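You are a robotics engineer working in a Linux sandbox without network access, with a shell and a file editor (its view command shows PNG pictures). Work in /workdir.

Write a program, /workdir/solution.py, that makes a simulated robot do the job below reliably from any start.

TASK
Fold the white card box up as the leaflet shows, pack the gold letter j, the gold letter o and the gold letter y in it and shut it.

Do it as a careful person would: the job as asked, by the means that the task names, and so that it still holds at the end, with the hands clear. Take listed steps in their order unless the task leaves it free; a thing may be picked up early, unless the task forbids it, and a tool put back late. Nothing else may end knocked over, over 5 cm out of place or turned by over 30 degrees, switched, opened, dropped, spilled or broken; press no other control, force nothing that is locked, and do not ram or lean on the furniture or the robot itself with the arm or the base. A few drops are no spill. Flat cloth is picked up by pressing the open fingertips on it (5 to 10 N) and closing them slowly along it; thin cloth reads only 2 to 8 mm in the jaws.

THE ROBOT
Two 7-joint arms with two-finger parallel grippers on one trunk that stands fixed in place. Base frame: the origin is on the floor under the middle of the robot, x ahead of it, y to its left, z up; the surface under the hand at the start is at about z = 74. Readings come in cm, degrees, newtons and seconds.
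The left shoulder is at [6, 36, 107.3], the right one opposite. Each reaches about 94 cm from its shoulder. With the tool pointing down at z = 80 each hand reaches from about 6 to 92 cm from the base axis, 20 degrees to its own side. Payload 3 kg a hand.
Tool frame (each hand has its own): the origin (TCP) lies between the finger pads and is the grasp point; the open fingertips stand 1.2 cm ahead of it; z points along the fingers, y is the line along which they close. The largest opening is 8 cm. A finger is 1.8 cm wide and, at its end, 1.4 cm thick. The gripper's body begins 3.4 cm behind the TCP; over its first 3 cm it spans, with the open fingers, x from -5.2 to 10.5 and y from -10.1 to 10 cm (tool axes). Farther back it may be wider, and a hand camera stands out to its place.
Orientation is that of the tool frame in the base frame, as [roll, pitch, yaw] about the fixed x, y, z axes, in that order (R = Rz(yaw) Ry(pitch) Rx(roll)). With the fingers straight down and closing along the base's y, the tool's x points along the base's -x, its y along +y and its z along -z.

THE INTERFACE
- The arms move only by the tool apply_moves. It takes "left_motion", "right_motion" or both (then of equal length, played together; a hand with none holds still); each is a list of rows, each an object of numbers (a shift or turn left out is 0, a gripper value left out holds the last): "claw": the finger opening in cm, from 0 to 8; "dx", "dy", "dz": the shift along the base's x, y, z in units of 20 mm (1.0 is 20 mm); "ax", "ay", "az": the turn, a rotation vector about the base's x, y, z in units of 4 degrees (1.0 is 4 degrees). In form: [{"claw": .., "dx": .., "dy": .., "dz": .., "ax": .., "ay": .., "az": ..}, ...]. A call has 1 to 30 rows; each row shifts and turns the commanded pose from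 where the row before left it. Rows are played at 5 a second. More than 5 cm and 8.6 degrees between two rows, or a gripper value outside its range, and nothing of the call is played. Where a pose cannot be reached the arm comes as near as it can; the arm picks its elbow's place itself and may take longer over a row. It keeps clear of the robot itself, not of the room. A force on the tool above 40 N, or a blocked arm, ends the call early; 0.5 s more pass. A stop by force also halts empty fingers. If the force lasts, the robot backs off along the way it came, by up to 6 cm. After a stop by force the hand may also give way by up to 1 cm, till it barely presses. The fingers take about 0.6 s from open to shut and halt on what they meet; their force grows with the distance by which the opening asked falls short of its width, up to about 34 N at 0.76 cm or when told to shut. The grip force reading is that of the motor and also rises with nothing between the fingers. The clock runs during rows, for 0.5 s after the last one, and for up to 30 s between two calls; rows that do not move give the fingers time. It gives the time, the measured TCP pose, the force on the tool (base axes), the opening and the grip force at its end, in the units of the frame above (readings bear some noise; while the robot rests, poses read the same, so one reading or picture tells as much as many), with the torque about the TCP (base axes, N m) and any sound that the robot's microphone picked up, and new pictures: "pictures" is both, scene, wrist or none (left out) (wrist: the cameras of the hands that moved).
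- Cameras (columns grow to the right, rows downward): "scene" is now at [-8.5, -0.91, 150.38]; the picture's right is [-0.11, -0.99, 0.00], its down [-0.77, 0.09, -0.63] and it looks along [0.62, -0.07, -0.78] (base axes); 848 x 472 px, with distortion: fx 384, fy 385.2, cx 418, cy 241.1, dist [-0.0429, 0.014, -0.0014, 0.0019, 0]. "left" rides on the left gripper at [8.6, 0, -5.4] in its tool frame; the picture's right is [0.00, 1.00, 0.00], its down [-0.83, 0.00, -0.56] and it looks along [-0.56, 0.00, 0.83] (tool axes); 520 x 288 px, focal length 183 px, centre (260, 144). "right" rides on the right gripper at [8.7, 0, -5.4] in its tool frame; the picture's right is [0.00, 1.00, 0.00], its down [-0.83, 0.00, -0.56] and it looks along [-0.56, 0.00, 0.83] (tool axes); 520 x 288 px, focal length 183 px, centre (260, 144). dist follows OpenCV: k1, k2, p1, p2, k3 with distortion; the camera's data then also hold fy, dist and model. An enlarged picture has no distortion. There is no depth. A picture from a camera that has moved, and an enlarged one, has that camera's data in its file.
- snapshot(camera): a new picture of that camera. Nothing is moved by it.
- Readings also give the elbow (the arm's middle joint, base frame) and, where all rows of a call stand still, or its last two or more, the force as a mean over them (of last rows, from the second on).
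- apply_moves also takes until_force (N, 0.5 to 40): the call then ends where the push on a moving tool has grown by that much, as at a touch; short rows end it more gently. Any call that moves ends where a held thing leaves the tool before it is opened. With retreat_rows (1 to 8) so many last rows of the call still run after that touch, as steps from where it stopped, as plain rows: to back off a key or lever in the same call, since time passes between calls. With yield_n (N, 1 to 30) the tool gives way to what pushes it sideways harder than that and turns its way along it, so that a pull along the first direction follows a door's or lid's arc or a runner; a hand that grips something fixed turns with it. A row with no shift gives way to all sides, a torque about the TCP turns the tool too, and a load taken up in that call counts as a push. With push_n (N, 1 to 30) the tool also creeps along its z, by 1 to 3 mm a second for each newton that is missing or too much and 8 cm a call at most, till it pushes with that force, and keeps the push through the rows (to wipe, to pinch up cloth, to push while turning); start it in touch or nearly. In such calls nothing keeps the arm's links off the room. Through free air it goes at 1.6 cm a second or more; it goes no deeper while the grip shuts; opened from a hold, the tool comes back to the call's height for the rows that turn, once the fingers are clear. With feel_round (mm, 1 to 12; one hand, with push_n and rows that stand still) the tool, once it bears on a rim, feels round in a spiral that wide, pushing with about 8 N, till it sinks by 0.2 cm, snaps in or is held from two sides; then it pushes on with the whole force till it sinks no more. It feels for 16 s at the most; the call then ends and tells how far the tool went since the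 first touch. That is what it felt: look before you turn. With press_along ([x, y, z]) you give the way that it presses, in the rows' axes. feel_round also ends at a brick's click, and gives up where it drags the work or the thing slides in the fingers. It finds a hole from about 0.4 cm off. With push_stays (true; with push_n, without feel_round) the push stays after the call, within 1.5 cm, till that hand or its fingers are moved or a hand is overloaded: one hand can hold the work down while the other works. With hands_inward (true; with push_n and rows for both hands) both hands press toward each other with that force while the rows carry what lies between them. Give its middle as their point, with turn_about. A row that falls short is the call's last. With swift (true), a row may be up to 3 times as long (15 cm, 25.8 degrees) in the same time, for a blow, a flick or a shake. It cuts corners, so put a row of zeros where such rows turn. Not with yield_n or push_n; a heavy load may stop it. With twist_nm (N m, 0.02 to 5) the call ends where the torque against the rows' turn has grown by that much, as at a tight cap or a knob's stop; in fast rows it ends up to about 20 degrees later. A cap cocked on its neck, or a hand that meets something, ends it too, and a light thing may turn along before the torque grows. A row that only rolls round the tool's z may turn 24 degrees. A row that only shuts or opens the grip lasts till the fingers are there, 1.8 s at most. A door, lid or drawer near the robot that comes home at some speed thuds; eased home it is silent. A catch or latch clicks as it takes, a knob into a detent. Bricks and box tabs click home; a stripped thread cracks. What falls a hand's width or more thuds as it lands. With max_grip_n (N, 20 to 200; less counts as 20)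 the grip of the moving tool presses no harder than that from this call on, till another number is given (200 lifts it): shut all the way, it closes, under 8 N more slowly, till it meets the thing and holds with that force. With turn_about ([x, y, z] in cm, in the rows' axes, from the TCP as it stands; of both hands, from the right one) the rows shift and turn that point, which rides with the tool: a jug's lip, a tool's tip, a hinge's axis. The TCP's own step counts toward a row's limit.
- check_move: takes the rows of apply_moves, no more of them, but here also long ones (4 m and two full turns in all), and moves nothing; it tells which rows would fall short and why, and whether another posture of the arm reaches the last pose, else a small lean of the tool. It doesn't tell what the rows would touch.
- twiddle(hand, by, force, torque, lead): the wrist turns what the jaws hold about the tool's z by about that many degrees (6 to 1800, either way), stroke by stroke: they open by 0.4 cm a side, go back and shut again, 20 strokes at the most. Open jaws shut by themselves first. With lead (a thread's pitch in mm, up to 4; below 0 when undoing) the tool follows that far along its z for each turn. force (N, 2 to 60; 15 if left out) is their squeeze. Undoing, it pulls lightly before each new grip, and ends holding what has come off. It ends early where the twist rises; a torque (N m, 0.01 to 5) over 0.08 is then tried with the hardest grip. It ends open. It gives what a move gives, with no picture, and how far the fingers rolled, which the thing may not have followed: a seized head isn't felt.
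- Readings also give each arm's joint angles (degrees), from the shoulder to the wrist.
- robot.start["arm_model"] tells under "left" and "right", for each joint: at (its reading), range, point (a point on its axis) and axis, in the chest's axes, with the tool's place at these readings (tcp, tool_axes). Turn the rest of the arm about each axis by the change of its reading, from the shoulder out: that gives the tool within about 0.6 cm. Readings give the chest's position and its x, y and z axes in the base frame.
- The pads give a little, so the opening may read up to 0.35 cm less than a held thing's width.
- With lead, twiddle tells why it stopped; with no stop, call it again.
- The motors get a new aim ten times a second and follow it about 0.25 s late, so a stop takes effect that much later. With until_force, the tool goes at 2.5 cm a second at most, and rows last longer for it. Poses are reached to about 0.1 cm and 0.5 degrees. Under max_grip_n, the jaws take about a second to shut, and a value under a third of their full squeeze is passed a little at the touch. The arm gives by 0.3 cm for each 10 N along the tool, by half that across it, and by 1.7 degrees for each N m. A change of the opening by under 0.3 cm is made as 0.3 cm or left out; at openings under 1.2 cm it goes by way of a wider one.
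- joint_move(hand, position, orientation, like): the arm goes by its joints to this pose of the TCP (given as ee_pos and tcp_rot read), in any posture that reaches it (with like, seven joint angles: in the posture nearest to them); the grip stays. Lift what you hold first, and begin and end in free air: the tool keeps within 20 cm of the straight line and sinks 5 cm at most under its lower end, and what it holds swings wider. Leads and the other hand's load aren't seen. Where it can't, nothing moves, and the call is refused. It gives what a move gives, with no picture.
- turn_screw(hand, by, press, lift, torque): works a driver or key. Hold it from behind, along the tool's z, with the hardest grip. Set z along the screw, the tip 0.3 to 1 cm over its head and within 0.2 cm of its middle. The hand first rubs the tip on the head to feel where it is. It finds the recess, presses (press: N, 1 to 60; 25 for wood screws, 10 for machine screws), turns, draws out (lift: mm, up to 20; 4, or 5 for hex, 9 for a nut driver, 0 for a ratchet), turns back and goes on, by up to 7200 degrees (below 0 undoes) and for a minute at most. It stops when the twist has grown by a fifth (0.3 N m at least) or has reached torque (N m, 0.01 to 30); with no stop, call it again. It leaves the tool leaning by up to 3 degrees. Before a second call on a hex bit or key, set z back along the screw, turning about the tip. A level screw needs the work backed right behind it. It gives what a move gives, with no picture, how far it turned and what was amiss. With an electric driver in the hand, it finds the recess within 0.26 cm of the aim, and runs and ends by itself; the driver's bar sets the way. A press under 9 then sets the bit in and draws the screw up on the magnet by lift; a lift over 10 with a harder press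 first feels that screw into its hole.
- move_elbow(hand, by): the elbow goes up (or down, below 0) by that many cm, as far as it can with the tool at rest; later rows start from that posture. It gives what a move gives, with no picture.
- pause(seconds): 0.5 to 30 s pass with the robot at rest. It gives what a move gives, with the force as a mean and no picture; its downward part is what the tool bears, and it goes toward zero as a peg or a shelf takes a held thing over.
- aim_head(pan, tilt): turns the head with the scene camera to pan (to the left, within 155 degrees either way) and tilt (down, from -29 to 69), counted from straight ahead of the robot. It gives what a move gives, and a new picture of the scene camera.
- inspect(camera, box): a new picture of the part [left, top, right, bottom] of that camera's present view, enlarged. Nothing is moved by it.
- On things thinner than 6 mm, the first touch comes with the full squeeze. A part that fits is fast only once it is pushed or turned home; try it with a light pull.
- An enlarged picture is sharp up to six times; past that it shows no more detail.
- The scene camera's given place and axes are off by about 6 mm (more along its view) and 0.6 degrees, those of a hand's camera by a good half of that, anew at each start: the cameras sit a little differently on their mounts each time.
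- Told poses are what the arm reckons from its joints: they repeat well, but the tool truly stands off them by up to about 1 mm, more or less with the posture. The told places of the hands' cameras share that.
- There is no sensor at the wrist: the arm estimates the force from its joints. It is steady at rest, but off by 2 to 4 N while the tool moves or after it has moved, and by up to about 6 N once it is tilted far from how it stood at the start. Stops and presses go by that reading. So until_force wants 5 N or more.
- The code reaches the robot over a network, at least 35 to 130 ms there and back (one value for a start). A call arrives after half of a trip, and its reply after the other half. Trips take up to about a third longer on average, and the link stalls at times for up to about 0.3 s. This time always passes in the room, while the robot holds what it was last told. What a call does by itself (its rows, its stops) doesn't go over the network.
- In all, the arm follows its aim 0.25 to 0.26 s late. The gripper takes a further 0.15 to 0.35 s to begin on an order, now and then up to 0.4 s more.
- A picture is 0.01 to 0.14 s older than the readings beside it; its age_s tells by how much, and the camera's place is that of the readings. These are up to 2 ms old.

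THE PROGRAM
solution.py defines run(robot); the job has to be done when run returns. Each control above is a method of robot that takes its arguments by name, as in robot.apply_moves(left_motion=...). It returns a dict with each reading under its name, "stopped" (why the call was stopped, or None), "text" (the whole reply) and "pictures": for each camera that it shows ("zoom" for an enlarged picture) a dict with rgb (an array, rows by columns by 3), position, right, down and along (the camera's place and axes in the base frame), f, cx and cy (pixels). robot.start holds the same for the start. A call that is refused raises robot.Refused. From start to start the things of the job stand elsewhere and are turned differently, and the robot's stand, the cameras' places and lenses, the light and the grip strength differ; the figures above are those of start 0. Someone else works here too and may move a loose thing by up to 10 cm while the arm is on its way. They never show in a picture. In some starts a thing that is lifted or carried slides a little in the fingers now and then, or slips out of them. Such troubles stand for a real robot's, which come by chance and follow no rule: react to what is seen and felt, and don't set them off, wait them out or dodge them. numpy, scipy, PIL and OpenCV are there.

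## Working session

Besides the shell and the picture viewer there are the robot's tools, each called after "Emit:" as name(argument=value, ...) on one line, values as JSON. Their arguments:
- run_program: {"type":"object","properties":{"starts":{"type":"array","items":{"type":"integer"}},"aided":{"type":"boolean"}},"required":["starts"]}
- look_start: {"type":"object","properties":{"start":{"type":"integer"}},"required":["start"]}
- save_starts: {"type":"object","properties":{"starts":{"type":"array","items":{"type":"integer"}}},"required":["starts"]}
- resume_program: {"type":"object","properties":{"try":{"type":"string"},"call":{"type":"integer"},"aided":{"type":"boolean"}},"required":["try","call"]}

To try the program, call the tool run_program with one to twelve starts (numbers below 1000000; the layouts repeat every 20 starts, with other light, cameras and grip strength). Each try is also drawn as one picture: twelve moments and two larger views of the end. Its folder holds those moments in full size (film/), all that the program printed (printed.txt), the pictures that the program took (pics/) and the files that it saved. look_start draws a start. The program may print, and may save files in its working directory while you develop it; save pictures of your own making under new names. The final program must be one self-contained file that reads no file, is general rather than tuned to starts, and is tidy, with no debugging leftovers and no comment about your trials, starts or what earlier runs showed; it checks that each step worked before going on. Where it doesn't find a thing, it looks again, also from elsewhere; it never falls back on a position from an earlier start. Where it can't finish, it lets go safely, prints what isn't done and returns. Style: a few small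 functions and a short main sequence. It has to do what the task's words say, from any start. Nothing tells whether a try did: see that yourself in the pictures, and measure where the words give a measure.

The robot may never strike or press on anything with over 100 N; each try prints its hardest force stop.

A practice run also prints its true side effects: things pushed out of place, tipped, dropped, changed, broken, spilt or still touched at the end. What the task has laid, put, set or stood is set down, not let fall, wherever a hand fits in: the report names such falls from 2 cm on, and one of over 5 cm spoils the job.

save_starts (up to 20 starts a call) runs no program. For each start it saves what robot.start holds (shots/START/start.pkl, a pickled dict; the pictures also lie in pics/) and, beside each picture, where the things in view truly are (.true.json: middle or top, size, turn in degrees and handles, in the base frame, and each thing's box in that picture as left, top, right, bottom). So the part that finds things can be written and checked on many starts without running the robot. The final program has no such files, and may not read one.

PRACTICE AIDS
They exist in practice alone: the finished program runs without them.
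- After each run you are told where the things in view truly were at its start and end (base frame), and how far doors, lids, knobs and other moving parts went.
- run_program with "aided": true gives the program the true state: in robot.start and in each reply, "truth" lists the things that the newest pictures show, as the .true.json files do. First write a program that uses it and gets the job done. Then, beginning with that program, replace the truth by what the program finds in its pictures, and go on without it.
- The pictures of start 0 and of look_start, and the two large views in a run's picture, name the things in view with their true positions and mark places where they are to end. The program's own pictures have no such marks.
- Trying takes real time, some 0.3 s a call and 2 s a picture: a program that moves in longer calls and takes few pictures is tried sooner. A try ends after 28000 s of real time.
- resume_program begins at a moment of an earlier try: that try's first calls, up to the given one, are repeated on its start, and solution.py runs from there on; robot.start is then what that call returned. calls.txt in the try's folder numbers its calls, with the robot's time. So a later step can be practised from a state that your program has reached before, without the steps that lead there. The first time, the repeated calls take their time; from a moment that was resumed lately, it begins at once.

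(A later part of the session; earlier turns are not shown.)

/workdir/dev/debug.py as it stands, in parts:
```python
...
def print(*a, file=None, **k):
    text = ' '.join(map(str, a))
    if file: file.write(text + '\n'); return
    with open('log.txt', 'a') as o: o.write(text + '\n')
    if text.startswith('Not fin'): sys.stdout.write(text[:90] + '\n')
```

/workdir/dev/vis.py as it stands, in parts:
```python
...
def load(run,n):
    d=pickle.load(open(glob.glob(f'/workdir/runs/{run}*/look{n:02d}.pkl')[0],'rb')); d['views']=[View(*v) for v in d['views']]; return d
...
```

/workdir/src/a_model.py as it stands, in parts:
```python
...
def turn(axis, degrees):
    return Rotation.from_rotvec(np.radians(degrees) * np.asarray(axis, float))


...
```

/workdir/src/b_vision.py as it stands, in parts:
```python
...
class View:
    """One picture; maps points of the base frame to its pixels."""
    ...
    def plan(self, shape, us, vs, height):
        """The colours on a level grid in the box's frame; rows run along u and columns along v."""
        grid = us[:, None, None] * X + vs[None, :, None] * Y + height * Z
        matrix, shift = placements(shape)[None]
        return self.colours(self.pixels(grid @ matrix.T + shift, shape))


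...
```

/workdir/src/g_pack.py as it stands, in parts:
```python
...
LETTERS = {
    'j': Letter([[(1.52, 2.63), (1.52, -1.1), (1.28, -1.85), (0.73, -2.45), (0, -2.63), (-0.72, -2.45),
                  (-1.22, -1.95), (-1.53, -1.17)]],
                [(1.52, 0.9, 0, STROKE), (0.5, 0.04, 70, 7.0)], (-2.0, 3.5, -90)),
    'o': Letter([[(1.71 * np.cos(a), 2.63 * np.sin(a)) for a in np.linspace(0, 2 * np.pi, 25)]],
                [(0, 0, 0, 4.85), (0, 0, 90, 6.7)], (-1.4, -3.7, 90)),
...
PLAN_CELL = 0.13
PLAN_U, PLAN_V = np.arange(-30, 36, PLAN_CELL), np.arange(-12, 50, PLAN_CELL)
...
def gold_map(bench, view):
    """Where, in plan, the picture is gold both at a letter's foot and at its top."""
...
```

```bash
cd /workdir/dev; cat > /tmp/w.py <<'E'
import sys; sys.path.insert(0,'/workdir/dev')
from vis import *
rows=[]
for f,names in (('10/letter26','joy'),('10/letter27','j'),('10/letter28','j'),('9/letter25','joy'),('9/letter32','o')):
    d=pickle.load(open('/workdir/runs/064_start'+f+'.pkl','rb')); v=View(*d['view']); sh=d['shape']
    class B: shape=d['shape']; white=d['white']
    g=gold_map(B,v); print(f,d['white'])
    for n in names:
        t=d['things']['gold letter '+n]; p=turn(Z,-sh['yaw']).apply(np.array(t['centre'])-[sh['x'],sh['y'],0]); i=int((p[0]-PLAN_U[0])/PLAN_CELL); j=int((p[1]-PLAN_V[0])/PLAN_CELL)
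        c=v.plan(sh,PLAN_U,PLAN_V,1.6)[:,i-36:i+36,j-36:j+36]; im=np.nan_to_num(np.moveaxis(c,0,-1)[...,::-1]).astype('u1')
        w=c/d['white'][:,None,None]; r=np.nan_to_num(w[2]/w[1])
        m=np.zeros((72,72,3),'u1'); m[g[i-36:i+36,j-36:j+36]]=(0,200,255)
        for s in LETTERS[n].strokes:
            l=np.array(s)@turn(Z,t['yaw']-sh['yaw']).as_matrix()[1::-1,:2].T/PLAN_CELL+36; cv2.polylines(m,[np.int32(l)],False,(255,0,0),1)
        rows.append(cv2.resize(np.vstack([im,np.dstack([np.clip(r*200,0,255).astype('u1')]*3),m]),None,fx=2.3,fy=2.3))
        print(n,np.round(np.percentile(r,[5,15,25,35,50,80]),2))
cv2.imwrite('/tmp/m.png',np.hstack(rows))
E
python3 /tmp/w.py
```

```text
10/letter26 [207.99875 208.9213  194.20335]
j [0.28 0.39 0.72 0.73 0.74 0.78]
o [0.29 0.34 0.49 0.74 0.76 0.78]
y [0.31 0.41 0.73 0.77 0.81 1.02]
10/letter27 [207.99875 208.9213  194.20335]
j [0.25 0.32 0.68 0.75 0.76 0.79]
10/letter28 [207.99875 208.9213  194.20335]
j [0.3  0.43 0.87 0.91 0.99 1.  ]
9/letter25 [160.3901  159.89545 152.01216]
j [0.29 0.4  0.73 0.75 0.76 0.78]
o [0.3  0.34 0.55 0.75 0.77 0.79]
y [0.34 0.43 0.76 0.77 0.79 1.01]
9/letter32 [160.3901  159.89545 152.01216]
o [0.25 0.29 0.44 0.74 0.76 0.78]
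```

View /tmp/m.png

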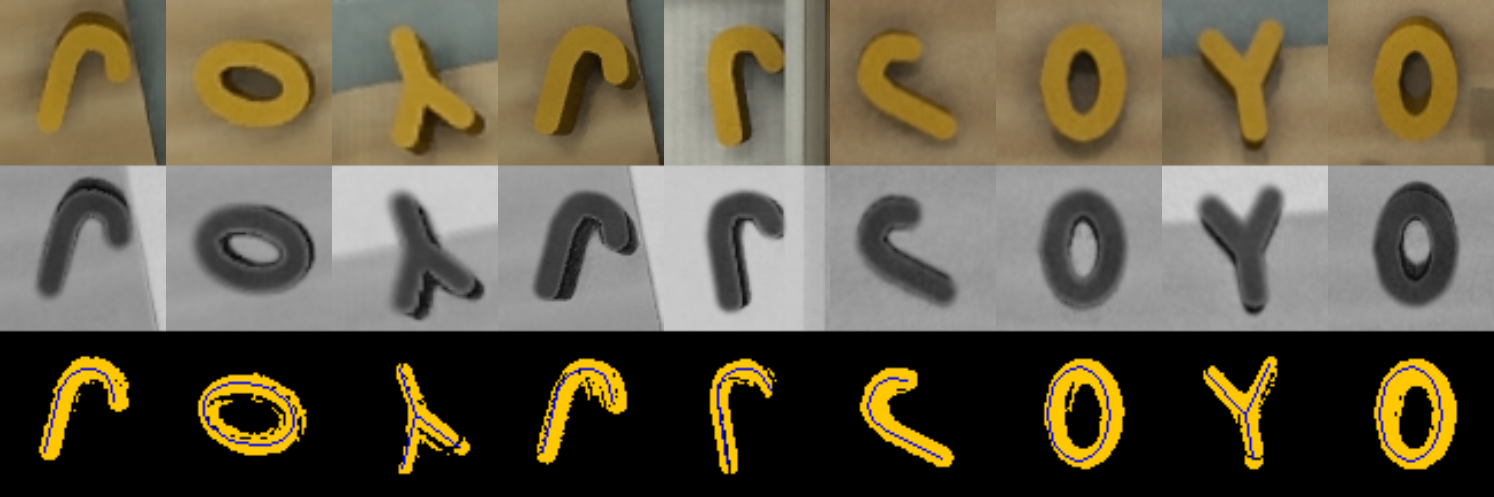

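```bash
cd /workdir; wc -l src/*.py; cat dev/build.sh
```

```text
   98 src/a_model.py
  167 src/b_vision.py
  171 src/d_motion.py
   71 src/e_bench.py
  363 src/f_fold.py
  189 src/g_pack.py
   64 src/h_main.py
 1123 total
#!/bin/bash
# build.sh final | build.sh CHEAT(0/1) [extra file]
cd /workdir
if [ "$1" = final ]; then cat src/*.py > solution.py; else { cat src/*.py dev/debug.py; echo "CHEAT = $1"; [ -n "$2" ] && cat "$2"; } > solution.py; fi
python3 -m pyflakes solution.py 2>/dev/null | head; python3 -c "import ast;ast.parse(open('solution.py').read())"
```

```bash
cd /workdir; cat src/a_model.py src/b_vision.py
```

```text
"""Fold the card mailer box, pack the letters j, o and y in it, and shut it.

Lengths are in cm and angles in degrees. Work is planned in the box's frame: the origin lies on the
board under the middle of the box's floor, u (X) points away from the robot, v (Y) points from the
back wall with the lid to the front wall, and Z is up. A side is FAR (+u) or NEAR (-u).
"""
import re
from typing import NamedTuple

import cv2
import numpy as np
from scipy.ndimage import map_coordinates
from scipy.spatial.transform import Rotation

X, Y, Z = np.eye(3)
FAR, NEAR = 1, -1
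FRONT, BACK = 1, -1
SIDES = (FAR, NEAR)
TABLE_HEIGHT = 74.0
TRIES = 4


class Trouble(Exception):
    """A step did not go as it should."""


def turn(axis, degrees):
    return Rotation.from_rotvec(np.radians(degrees) * np.asarray(axis, float))


def swing(start, end, degrees):
    """The unit vector that is turned from the direction start toward the direction end."""
    return np.cos(np.radians(degrees)) * start + np.sin(np.radians(degrees)) * end


# ---------------------------------------------------------------- the blank

HALF_CARD = 0.15
SIDE_U, WALL_V, EAR_V, LID_U, TAB_U = 8.65, 8.15, 7.83, 8.2, 3.0
SIDE, WALL, LID, FLAP = 5.35, 5.32, 15.27, 4.41
LID_V = -WALL_V - WALL
BACK_HINGE = np.array([0, -WALL_V, HALF_CARD])
LID_HINGE = BACK_HINGE + WALL * Z


def blank_panels():
    """name: (parent, direction away from the hinge, flat outline that starts on the hinge)."""
    def band(v0, u0, v1, u1):
        return [(-u0, v0), (u0, v0), (u1, v1), (-u1, v1)]

    panels = {
        'floor': (None, Y, band(-WALL_V, SIDE_U, WALL_V, SIDE_U)),
        'front': ('floor', Y, band(WALL_V, 8.8, 13.46, 8.8)),
        'rim': ('front', Y, band(13.46, 8.4, 14.16, 8.4)),
        'inner': ('rim', Y, band(14.16, 8.4, 19.25, 8.15)),
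        'back': ('floor', -Y, band(-WALL_V, 8.8, LID_V, 8.8)),
        'lid': ('back', -Y, band(LID_V, LID_U, LID_V - LID, LID_U)),
        'flap': ('lid', -Y, band(LID_V - LID, 7.7, LID_V - LID - FLAP, 6.55)),
    }
    wing = [(0.7, 0), (0.85, 0.9), (1.5, 1.7), (2.6, 2.7), (3.8, 3.5), (5.5, 4.45), (12.8, 4.45), (14.5, 0)]
    ear = [(9.0, EAR_V), (13.8, EAR_V), (13.8, 11.8), (12.8, 13.8), (9.0, 13.8)]
    for s in SIDES:
        side = [(SIDE_U, -EAR_V), (14.0, -EAR_V), (14.0, EAR_V), (SIDE_U, EAR_V)]
        panels['side', s] = ('floor', s * X, [(s * u, v) for u, v in side])
        panels['wing', s] = ('lid', s * X, [(s * (LID_U + d), LID_V - a) for a, d in wing])
        for end in (FRONT, BACK):
            panels['ear', s, end] = (('side', s), end * Y, [(s * u, end * v) for u, v in ear])
    return {name: (parent, out, np.array([(u, v, HALF_CARD) for u, v in outline]))
            for name, (parent, out, outline) in panels.items()}


def outline_samples(outline):
    """Points along a flat outline, with their tangents and outward normals."""
    points, normals = [], []
    for a, b in zip(outline, np.roll(outline, -1, axis=0)):
        length = np.linalg.norm(b - a)
        normal = np.cross(b - a, Z) / length
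        count = int(length / 0.7)
        for i in range(count):
            points.append(a + (b - a) * (i + 0.5) / count)
            normals.append(normal * np.sign(normal @ (a - outline.mean(axis=0))))
    return np.array(points), np.cross(Z, normals), np.array(normals)


PANELS = blank_panels()
EDGES = {name: outline_samples(outline) for name, (_, _, outline) in PANELS.items()}


def placements(shape):
    """(rotation matrix, shift) of each panel in the base frame, for a pose and fold angles."""
    placed = {None: (turn(Z, shape['yaw']).as_matrix(), np.array([shape['x'], shape['y'], shape['z']]))}
    for name, (parent, out, outline) in PANELS.items():
        fold = cv2.Rodrigues(np.radians(shape.get(name, 0.0)) * np.array([out[1], -out[0], 0]))[0]
        matrix, shift = placed[parent]
        placed[name] = matrix @ fold, shift + matrix @ (outline[0] - fold @ outline[0])
    return placed


# ---------------------------------------------------------------- vision

LOOSE_POSE = {'x': 2, 'y': 2, 'yaw': 2}


class View:
    """One picture; maps points of the base frame to its pixels."""

    def __init__(self, camera, picture):
        self.camera, self.picture = camera, picture
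        self.rgb = picture['rgb'].astype(np.float32)
        self.axes = np.array([picture[k] for k in ('right', 'down', 'along')])
        self.eye = np.array(picture['position'])

    def pixels(self, points, shape):
        """shape[camera, 0..5] is the error of the camera's mount: a shift and a turn."""
        error = np.array([shape.get((self.camera, i), 0.0) for i in range(6)])
        local = ((points - self.eye) @ self.axes.T - error[:3]) @ cv2.Rodrigues(np.radians(error[3:]))[0]
        depth = np.maximum(local[..., 2], 1e-3)
        x, y = np.clip(local[..., 0] / depth, -3, 3), np.clip(local[..., 1] / depth, -3, 3)
        k1, k2, p1, p2, k3 = self.picture.get('dist', np.zeros(5))
        r2 = x * x + y * y
        radial = 1 + r2 * (k1 + r2 * (k2 + r2 * k3))
        x, y = (x * radial + 2 * p1 * x * y + p2 * (r2 + 2 * x * x),
                y * radial + 2 * p2 * x * y + p1 * (r2 + 2 * y * y))
        f = self.picture['f']
        return np.stack([self.picture['cx'] + f * x, self.picture['cy'] + self.picture.get('fy', f) * y], -1) - 0.5

    def colours(self, pixels):
        """Red, green and blue at these pixels; nan outside the picture."""
        at = [pixels[..., 1], pixels[..., 0]]
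        return np.array([map_coordinates(self.rgb[..., c], at, order=1, cval=np.nan) + 3 for c in range(3)])

    def plan(self, shape, us, vs, height):
        """The colours on a level grid in the box's frame; rows run along u and columns along v."""
        grid = us[:, None, None] * X + vs[None, :, None] * Y + height * Z
        matrix, shift = placements(shape)[None]
        return self.colours(self.pixels(grid @ matrix.T + shift, shape))


def hidden(points, eye, placed):
    """Which points lie behind a panel of the box."""
    covered = np.zeros(len(points), bool)
    for name, (rim, _, normals) in EDGES.items():
        matrix, shift = placed[name]
        start, ends = (eye - shift) @ matrix, (points - shift) @ matrix
        share = (HALF_CARD - start[2]) / (ends[:, 2] - start[2])
        hits = start + share[:, None] * (ends - start)
        inside = (hits @ normals.T < (rim * normals).sum(axis=1)).all(axis=1)
        covered |= inside & (share > 0) & (share < 0.999)
    return covered


def rims(view, placed):
    """Points on the rims of the faces that look toward the camera, with tangents and outward normals."""
    points, tangents, normals = [], [], []
    for name, (rim, tangent, normal) in EDGES.items():
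        matrix, shift = placed[name]
        rim = rim @ matrix.T + shift
        points.append(rim + HALF_CARD * matrix[:, 2] * np.sign(matrix[:, 2] @ (view.eye - rim[0])))
        tangents.append(tangent @ matrix.T)
        normals.append(normal @ matrix.T)
    return np.vstack(points), np.vstack(tangents), np.vstack(normals)


def match_edges(view, shape, span, samples=8):
    """Looks for a step in brightness or tint within span cm of each rim point.

    Returns the pixels found, the rims' normals in the picture, which points are visible and which matched.
    """
    placed = placements(shape)
    points, tangents, normals = rims(view, placed)
    pixels, along, outward = view.pixels(np.array([points, points + 0.1 * tangents, points + 0.1 * normals]), shape)
    across = (along - pixels)[:, ::-1] * [1, -1]
    across /= np.linalg.norm(across, axis=1, keepdims=True) + 1e-9
    across *= np.sign((across * (outward - pixels)).sum(axis=1))[:, None]
    reach = np.maximum(span * view.picture['f'] / np.maximum((points - view.eye) @ view.axes[2], 1), 1.5)
    shares = np.linspace(-1, 1, 2 * samples + 1)
    spots = pixels[:, None] + (reach[:, None] * across)[:, None] * shares[:, None]
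    inner, outer = view.colours(spots - across[:, None]), view.colours(spots + across[:, None])
    red, _, blue = np.nan_to_num((inner - outer) / np.maximum(inner, outer))
    strength = np.hypot(np.maximum(blue, -0.6 * blue), blue - red)
    rows, peak = np.arange(len(points)), np.argmax((strength * np.exp(-0.6 * shares ** 2))[:, 1:-1], axis=1) + 1
    before, top, after = (strength[rows, peak + d] for d in (-1, 0, 1))
    share = shares[peak] + (after - before) / np.maximum(4 * top - 2 * before - 2 * after, 1e-6) / samples
    visible = np.isfinite(inner[0, :, samples]) & ~hidden(points, view.eye, placed)
    return pixels + (share * reach)[:, None] * across, across, visible, visible & (np.abs(share) < 1) & (top > 0.12)


def agreement(views, shape):
    """How much of the pictures' edges a shape explains, less a share of the rims that find no edge."""
    score = 0
    for view in views:
        found, _, visible, matched = match_edges(view, shape, 0.35, samples=2)
        score += len(np.unique(found[matched] // 4 @ [1, 1000])) - 0.15 * (visible & ~matched).sum()
    return score


def fit(views, shape, spreads, spans):
    """Adjusts the entries of shape that spreads names, each within its spread, to the edges seen."""
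    keys = list(spreads)
    sigma = np.array([spreads[k] for k in keys])
    values = start = np.array([shape.get(k, 0.0) for k in keys])

    def shaped(values):
        return {**shape, **dict(zip(keys, values))}

    def misses(values, matches):
        trial = shaped(values)
        placed = placements(trial)
        pixels = [view.pixels(rims(view, placed)[0], trial) for view in views]
        return np.concatenate([((p - found) * across).sum(axis=1)[matched]
                               for p, (found, across, _, matched) in zip(pixels, matches)])

    for span in spans:
        matches = [match_edges(view, shaped(values), span) for view in views]
        miss = misses(values, matches)
        slopes = np.stack([(misses(values + 0.01 * d, matches) - miss) / 0.01 for d in np.diag(sigma)], axis=1)
        change = np.zeros(len(keys))
        for tolerance in np.geomspace(1 + 3 * span, 0.7, 8):
            weights = 1 / (1 + ((miss + slopes @ change) / tolerance) ** 2) ** 2
            change = -np.linalg.solve(slopes.T * weights @ slopes + np.eye(len(keys)),
                                      slopes.T * weights @ miss + (values - start) / sigma)
        values = values + change * sigma
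    return shaped(values)


def track(views, shape, folds):
    """The box's shape after a step that nudged it and was meant to make these folds ({hinge: angle} each)."""
    def best(changes):
        return max(({**shape, **change} for change in changes), key=lambda trial: agreement(views, trial))

    pose = {'x': 0.5, 'y': 0.5, 'yaw': 2}
    shape = fit(views, shape, pose, (1.2, 0.8, 0.4))
    for angles in folds:
        shares = np.linspace(0, 105 / max(angles.values()), 61 if 'lid' in angles else 27)
        shape = best({name: share * angle for name, angle in angles.items()} for share in shares)
        for name in list(angles)[1:]:
            shape = best({name: shape[name] + change} for change in range(-21, 22, 3))
    return fit(views, shape, {**pose, **{name: 3 for name in PANELS if name != 'floor'}}, (0.6, 0.4, 0.25, 0.2))


def search_box(view, shape, reach):
    """The pose, within reach of the given one, at which the box's outline best parts card from wood."""
    cell, half = 0.5, 40
    origin = placements(shape)[None][1]
    steps = np.arange(-half - reach, half + reach + cell / 2, cell)
    red, _, blue = view.plan({**shape, 'yaw': 0}, steps, steps, 0)
    tint = np.clip(np.log(blue / red), -1, 0.1)
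    tint = np.float32(np.nan_to_num(tint, nan=np.nanmedian(tint)))
    disc = cv2.getStructuringElement(cv2.MORPH_ELLIPSE, (7, 7))
    results = []
    for yaw in shape['yaw'] + np.arange(-30, 31, 2):
        placed = placements({**shape, 'yaw': yaw})
        card = np.zeros((int(2 * half / cell) + 1,) * 2, np.uint8)
        for name, (_, _, outline) in PANELS.items():
            rays = outline @ placed[name][0].T + placed[name][1] - view.eye
            corners = view.eye + rays * (origin - view.eye)[2] / rays[:, 2:] - origin
            cv2.fillConvexPoly(card, np.int32(np.round((corners[:, 1::-1] + half) / cell)), 1)
        within, around = card - cv2.erode(card, disc), cv2.dilate(card, disc) - card
        pattern = np.float32(within / within.sum() - around / around.sum())
        _, score, _, (column, row) = cv2.minMaxLoc(cv2.matchTemplate(tint, pattern, cv2.TM_CCORR))
        results.append((score, origin[0] + row * cell - reach, origin[1] + column * cell - reach, yaw))
    score, x, y, yaw = max(results)
    return {**shape, 'x': x, 'y': y, 'yaw': yaw} if score > 0.1 else None
```

```bash
cd /workdir; cat src/d_motion.py src/e_bench.py
```

```text
# ---------------------------------------------------------------- motion

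FINGER_END, FINGER_HALF, FINGER_THICK = 1.2, 0.9, 1.35
LEFT_SHOULDER = np.array([6, 36, 107.3])
READY = {'left': ([50, 16, 98], [-65, 53, 98, 133, -57, 71, 65]),
         'right': ([50, -30, 98], [-89, 54, 103, 140, -57, 70, 49])}


class Pose(NamedTuple):
    """The TCP's place, the tool's rotation, and the opening to ask for (None keeps it)."""
    at: np.ndarray
    facing: Rotation
    claw: float = None

    def moved(self, shift):
        return self._replace(at=self.at + shift)

    def up(self, height):
        return self.moved(height * Z)

    def back(self, distance):
        return self.moved(self.facing.apply(-distance * Z))

    def opened(self, claw):
        return self._replace(claw=claw)

    def turned(self, rotation, pivot=np.zeros(3)):
        return Pose(pivot + rotation.apply(self.at - pivot), rotation * self.facing, self.claw)


def facing(yaw=0, lean_u=0, lean_v=0):
    """Fingers down, closing along v at yaw 0; the wrist leans toward +u and +v."""
    return turn(X, -lean_v) * turn(Y, lean_u) * turn(Z, yaw) * turn(Y, 180)


def tips_at(point, rotation, claw, x=0.0, y=0.0):
    """The pose that puts the spot (x, y) of the fingertips' plane on a point."""
    return Pose(np.array(point, float) - rotation.apply([x, y, FINGER_END]), rotation, claw)


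def shut_tips_at(point, rotation, *directions):
    """The pose in which the shut fingertips reach just up to a point in each of these directions."""
    reach = sum(d * (np.abs(rotation.inv().apply(d)) @ [FINGER_HALF, FINGER_THICK, 0]) for d in directions)
    return tips_at(point - reach, rotation, 0)


def against(hinge, flat, inward, angle, radius, rotation):
    """Shut fingertips against the outer face of a panel that is folded from flat toward inward."""
    normal = swing(inward, -flat, angle)
    return shut_tips_at(hinge + radius * swing(flat, inward, angle) - HALF_CARD * normal, rotation, normal)


def difference(start, end):
    return end.at - start.at, (end.facing * start.facing.inv()).as_rotvec(degrees=True)


def even_steps(starts, ways, step):
    """Cuts the hands' ways into poses that lie one row apart, so that they end each leg together."""
    tracks = [[start] for start in starts]
    for leg in range(max(map(len, ways))):
        goals = [way[min(leg, len(way) - 1)] for way in ways]
        gaps = [difference(track[-1], goal) for track, goal in zip(tracks, goals)]
        count = 1 + int(max(max(np.linalg.norm(d) / step, np.linalg.norm(a) / 8.4) for d, a in gaps))
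        for track, goal, (shift, angle) in zip(tracks, goals, gaps):
            track += [Pose(goal.at - left * shift, turn(angle, -left) * goal.facing, goal.claw)
                      for left in np.linspace(1, 0, count + 1)[1:]]
    return tracks


def row_between(start, end):
    shift, angle = difference(start, end)
    row = dict(zip(('dx', 'dy', 'dz', 'ax', 'ay', 'az'), map(float, [*shift / 2, *angle / 4])))
    return row if end.claw is None else {**row, 'claw': float(end.claw)}


class Hand:
    """One arm; end is the end of the box that it works from. Poses are in the box's frame."""

    def __init__(self, bench, name, end):
        self.bench, self.name, self.end = bench, name, end
        self.aim = self.measured()

    def reading(self, name):
        return self.bench.reply[f'{self.name}_{name}']

    def measured(self):
        return Pose(np.array(self.reading('ee_pos')), Rotation.from_euler('xyz', self.reading('tcp_rot'), degrees=True))

    def pose(self):
        origin, rotation = self.bench.frame()
        return self.measured().moved(-origin).turned(rotation.inv())

    def settle(self, stopped):
        """Takes the measured pose as the commanded one after a stop, or if a free hand is off it."""
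        off = np.linalg.norm(self.aim.at - self.measured().at)
        if stopped or off > 1.5 or (off > 0.2 and np.linalg.norm(self.reading('contact_force')) < 5.5):
            self.aim = self.measured()

    def go(self, *poses, **options):
        self.bench.move({self: poses}, **options)

    def get_ready(self):
        """Goes to a posture with the elbow out, in which the two arms have room for each other."""
        position, joints = READY[self.name]
        self.bench.reply = self.bench.robot.joint_move(
            hand=self.name, position=position, orientation=[180, 0, 180], like=joints)
        self.settle(True)

    def touch_down(self, pose, above=0.5, below=1.6):
        """Lowers the hand through a pose until it touches; returns how far above the pose that is."""
        self.go(pose.up(above))
        self.go(pose.up(-below), step=0.15, until_force=6)
        return self.pose().at[2] - pose.at[2]

    def press(self, force):
        """Presses down, and goes on pressing until this hand is moved again."""
        self.go(self.pose(), hold=5, push_n=force, push_stays=True, press_along=[0, 0, -1])

    def pinch(self, pose, what, least=0.1, **options):
        self.go(pose.opened(0), step=0.3, hold=4, **options)
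        if self.reading('finger_gap') < least:
            raise Trouble(f'the fingers missed {what}')

    def rise(self, height):
        pose = self.pose()
        if pose.at[2] < height:
            self.go(pose.up(height - pose.at[2]))

    def back_off(self):
        """Lets go of what the fingers hold and draws them out."""
        self.go(self.pose().opened(min(self.reading('finger_gap') + 2, 8)), hold=2, max_grip_n=200)
        self.go(self.pose().back(7))


class Arms:
    """The two hands, and the frame of the box that they work in."""

    def __init__(self, robot):
        self.robot, self.reply = robot, robot.start
        self.shape = {'x': 60.0, 'y': 0.0, 'z': TABLE_HEIGHT + 1, 'yaw': 0.0}
        self.hands = self.left, self.right = Hand(self, 'left', FRONT), Hand(self, 'right', BACK)

    def frame(self):
        return np.array([self.shape[k] for k in 'xyz']), turn(Z, self.shape['yaw'])

    def wait(self, seconds):
        self.reply = self.robot.pause(seconds=seconds)

    def move(self, ways, step=3.0, hold=0, **options):
        """Leads hands through their poses by at most step cm a row, then rests for hold rows."""
        origin, rotation = self.frame()
        hands = list(ways)
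        ahead = [[pose.turned(rotation).moved(origin) for pose in way] for way in ways.values()]
        ahead = [way + [way[-1].opened(None)] * hold for way in ahead]
        while ahead[0]:
            tracks = even_steps([hand.aim for hand in hands], ahead, step)
            rows = {f'{hand.name}_motion': [row_between(*pair) for pair in zip(track, track[1:31])]
                    for hand, track in zip(hands, tracks)}
            self.reply = self.robot.apply_moves(**rows, **options)
            stopped = self.reply['stopped'] or ''
            for hand, track in zip(hands, tracks):
                hand.aim = track[:31][-1]
                hand.settle(stopped or 'push_n' in options)
            if 'as much as was asked' in stopped:
                return
            if stopped and 'held thing' not in stopped:
                raise Trouble(stopped)
            next_row = int(re.search(r'row (\d+)', stopped)[1]) if stopped else 31
            ahead = [track[next_row:] for track in tracks]


class Bench(Arms):
    """The arms together with what the cameras tell of the box: its pose and fold angles."""

    def angle(self, *hinges):
        return sum(self.shape.get(name, 0.0) for name in hinges)

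    def slid(self, shift, yaw=0):
        """Notes that the box was slid and turned."""
        origin, rotation = self.frame()
        x, y, _ = origin + rotation.apply(shift)
        self.shape.update(x=x, y=y, yaw=self.shape['yaw'] + yaw)

    def views(self):
        return [View(camera, picture) for camera, picture in self.reply['pictures'].items()]

    def park(self, yaw=90, u=0):
        """Lifts both hands to where their cameras overlook the box, and returns their views."""
        for hand in self.hands:
            hand.rise(12)
        self.move({self.left: [Pose(np.array([u, 14, 22]), facing(-yaw, 0, 8), 8)],
                   self.right: [Pose(np.array([u, -25, 25]), facing(yaw, 0, -8), 8)]}, hold=2, pictures='wrist')
        return self.views()

    def get_ready(self):
        self.right.get_ready()
        self.left.get_ready()

    def search(self, reach):
        """Finds the box roughly with the head camera, turning the head until it is seen."""
        self.get_ready()
        for pan in (-10, -40, 20):
            self.reply = self.robot.aim_head(pan=pan, tilt=52)
            shape = search_box(*self.views(), self.shape, reach)
            if shape:
                self.shape = fit(self.views(), shape, LOOSE_POSE, (1.2, 0.6, 0.4))
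                return
        raise Trouble('the box is nowhere to be seen')

    def survey(self):
        """Feels the height of the flat blank, then fits its pose and the hand cameras' mounts."""
        self.search(50)
        floor = tips_at([0, -3, 2 * HALF_CARD], facing(), 0)
        self.shape['z'] += self.right.touch_down(floor, above=4, below=3) - 0.07
        self.right.rise(15)
        self.search(12)
        views = self.park(0, -4) + self.park(170, 4) + self.park()
        mounts = {(hand.name, i): 0.3 for hand in self.hands for i in range(6)}
        self.shape = fit(views, self.shape, {**LOOSE_POSE, **mounts}, (2, 1.2, 0.8, 0.4, 0.25, 0.2))
        self.agreed = agreement(views[-2:], self.shape)
        left = next(view for view in views if view.camera == 'left')
        self.white = np.median(left.plan(self.shape, np.arange(-6, 7), np.arange(-6, 7), 0), axis=(1, 2))

    def look(self, *folds):
        """Updates the box's pose and angles after a step that was meant to make these folds.

        Where the pictures fit much worse than the last ones did, the box is searched for anew.
        """
        views = self.park()
        self.shape = tracked = track(views, self.shape, folds)
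        if agreement(views, tracked) < 0.6 * self.agreed:
            self.search(12)
            views = self.park()
            found = track(views, fit(views, self.shape, LOOSE_POSE, (2, 1.2, 0.8)), folds)
            self.shape = max(tracked, found, key=lambda shape: agreement(views, shape))
        self.agreed = agreement(views, self.shape)

    def let_go(self):
        self.right.back_off()
        self.left.back_off()
```

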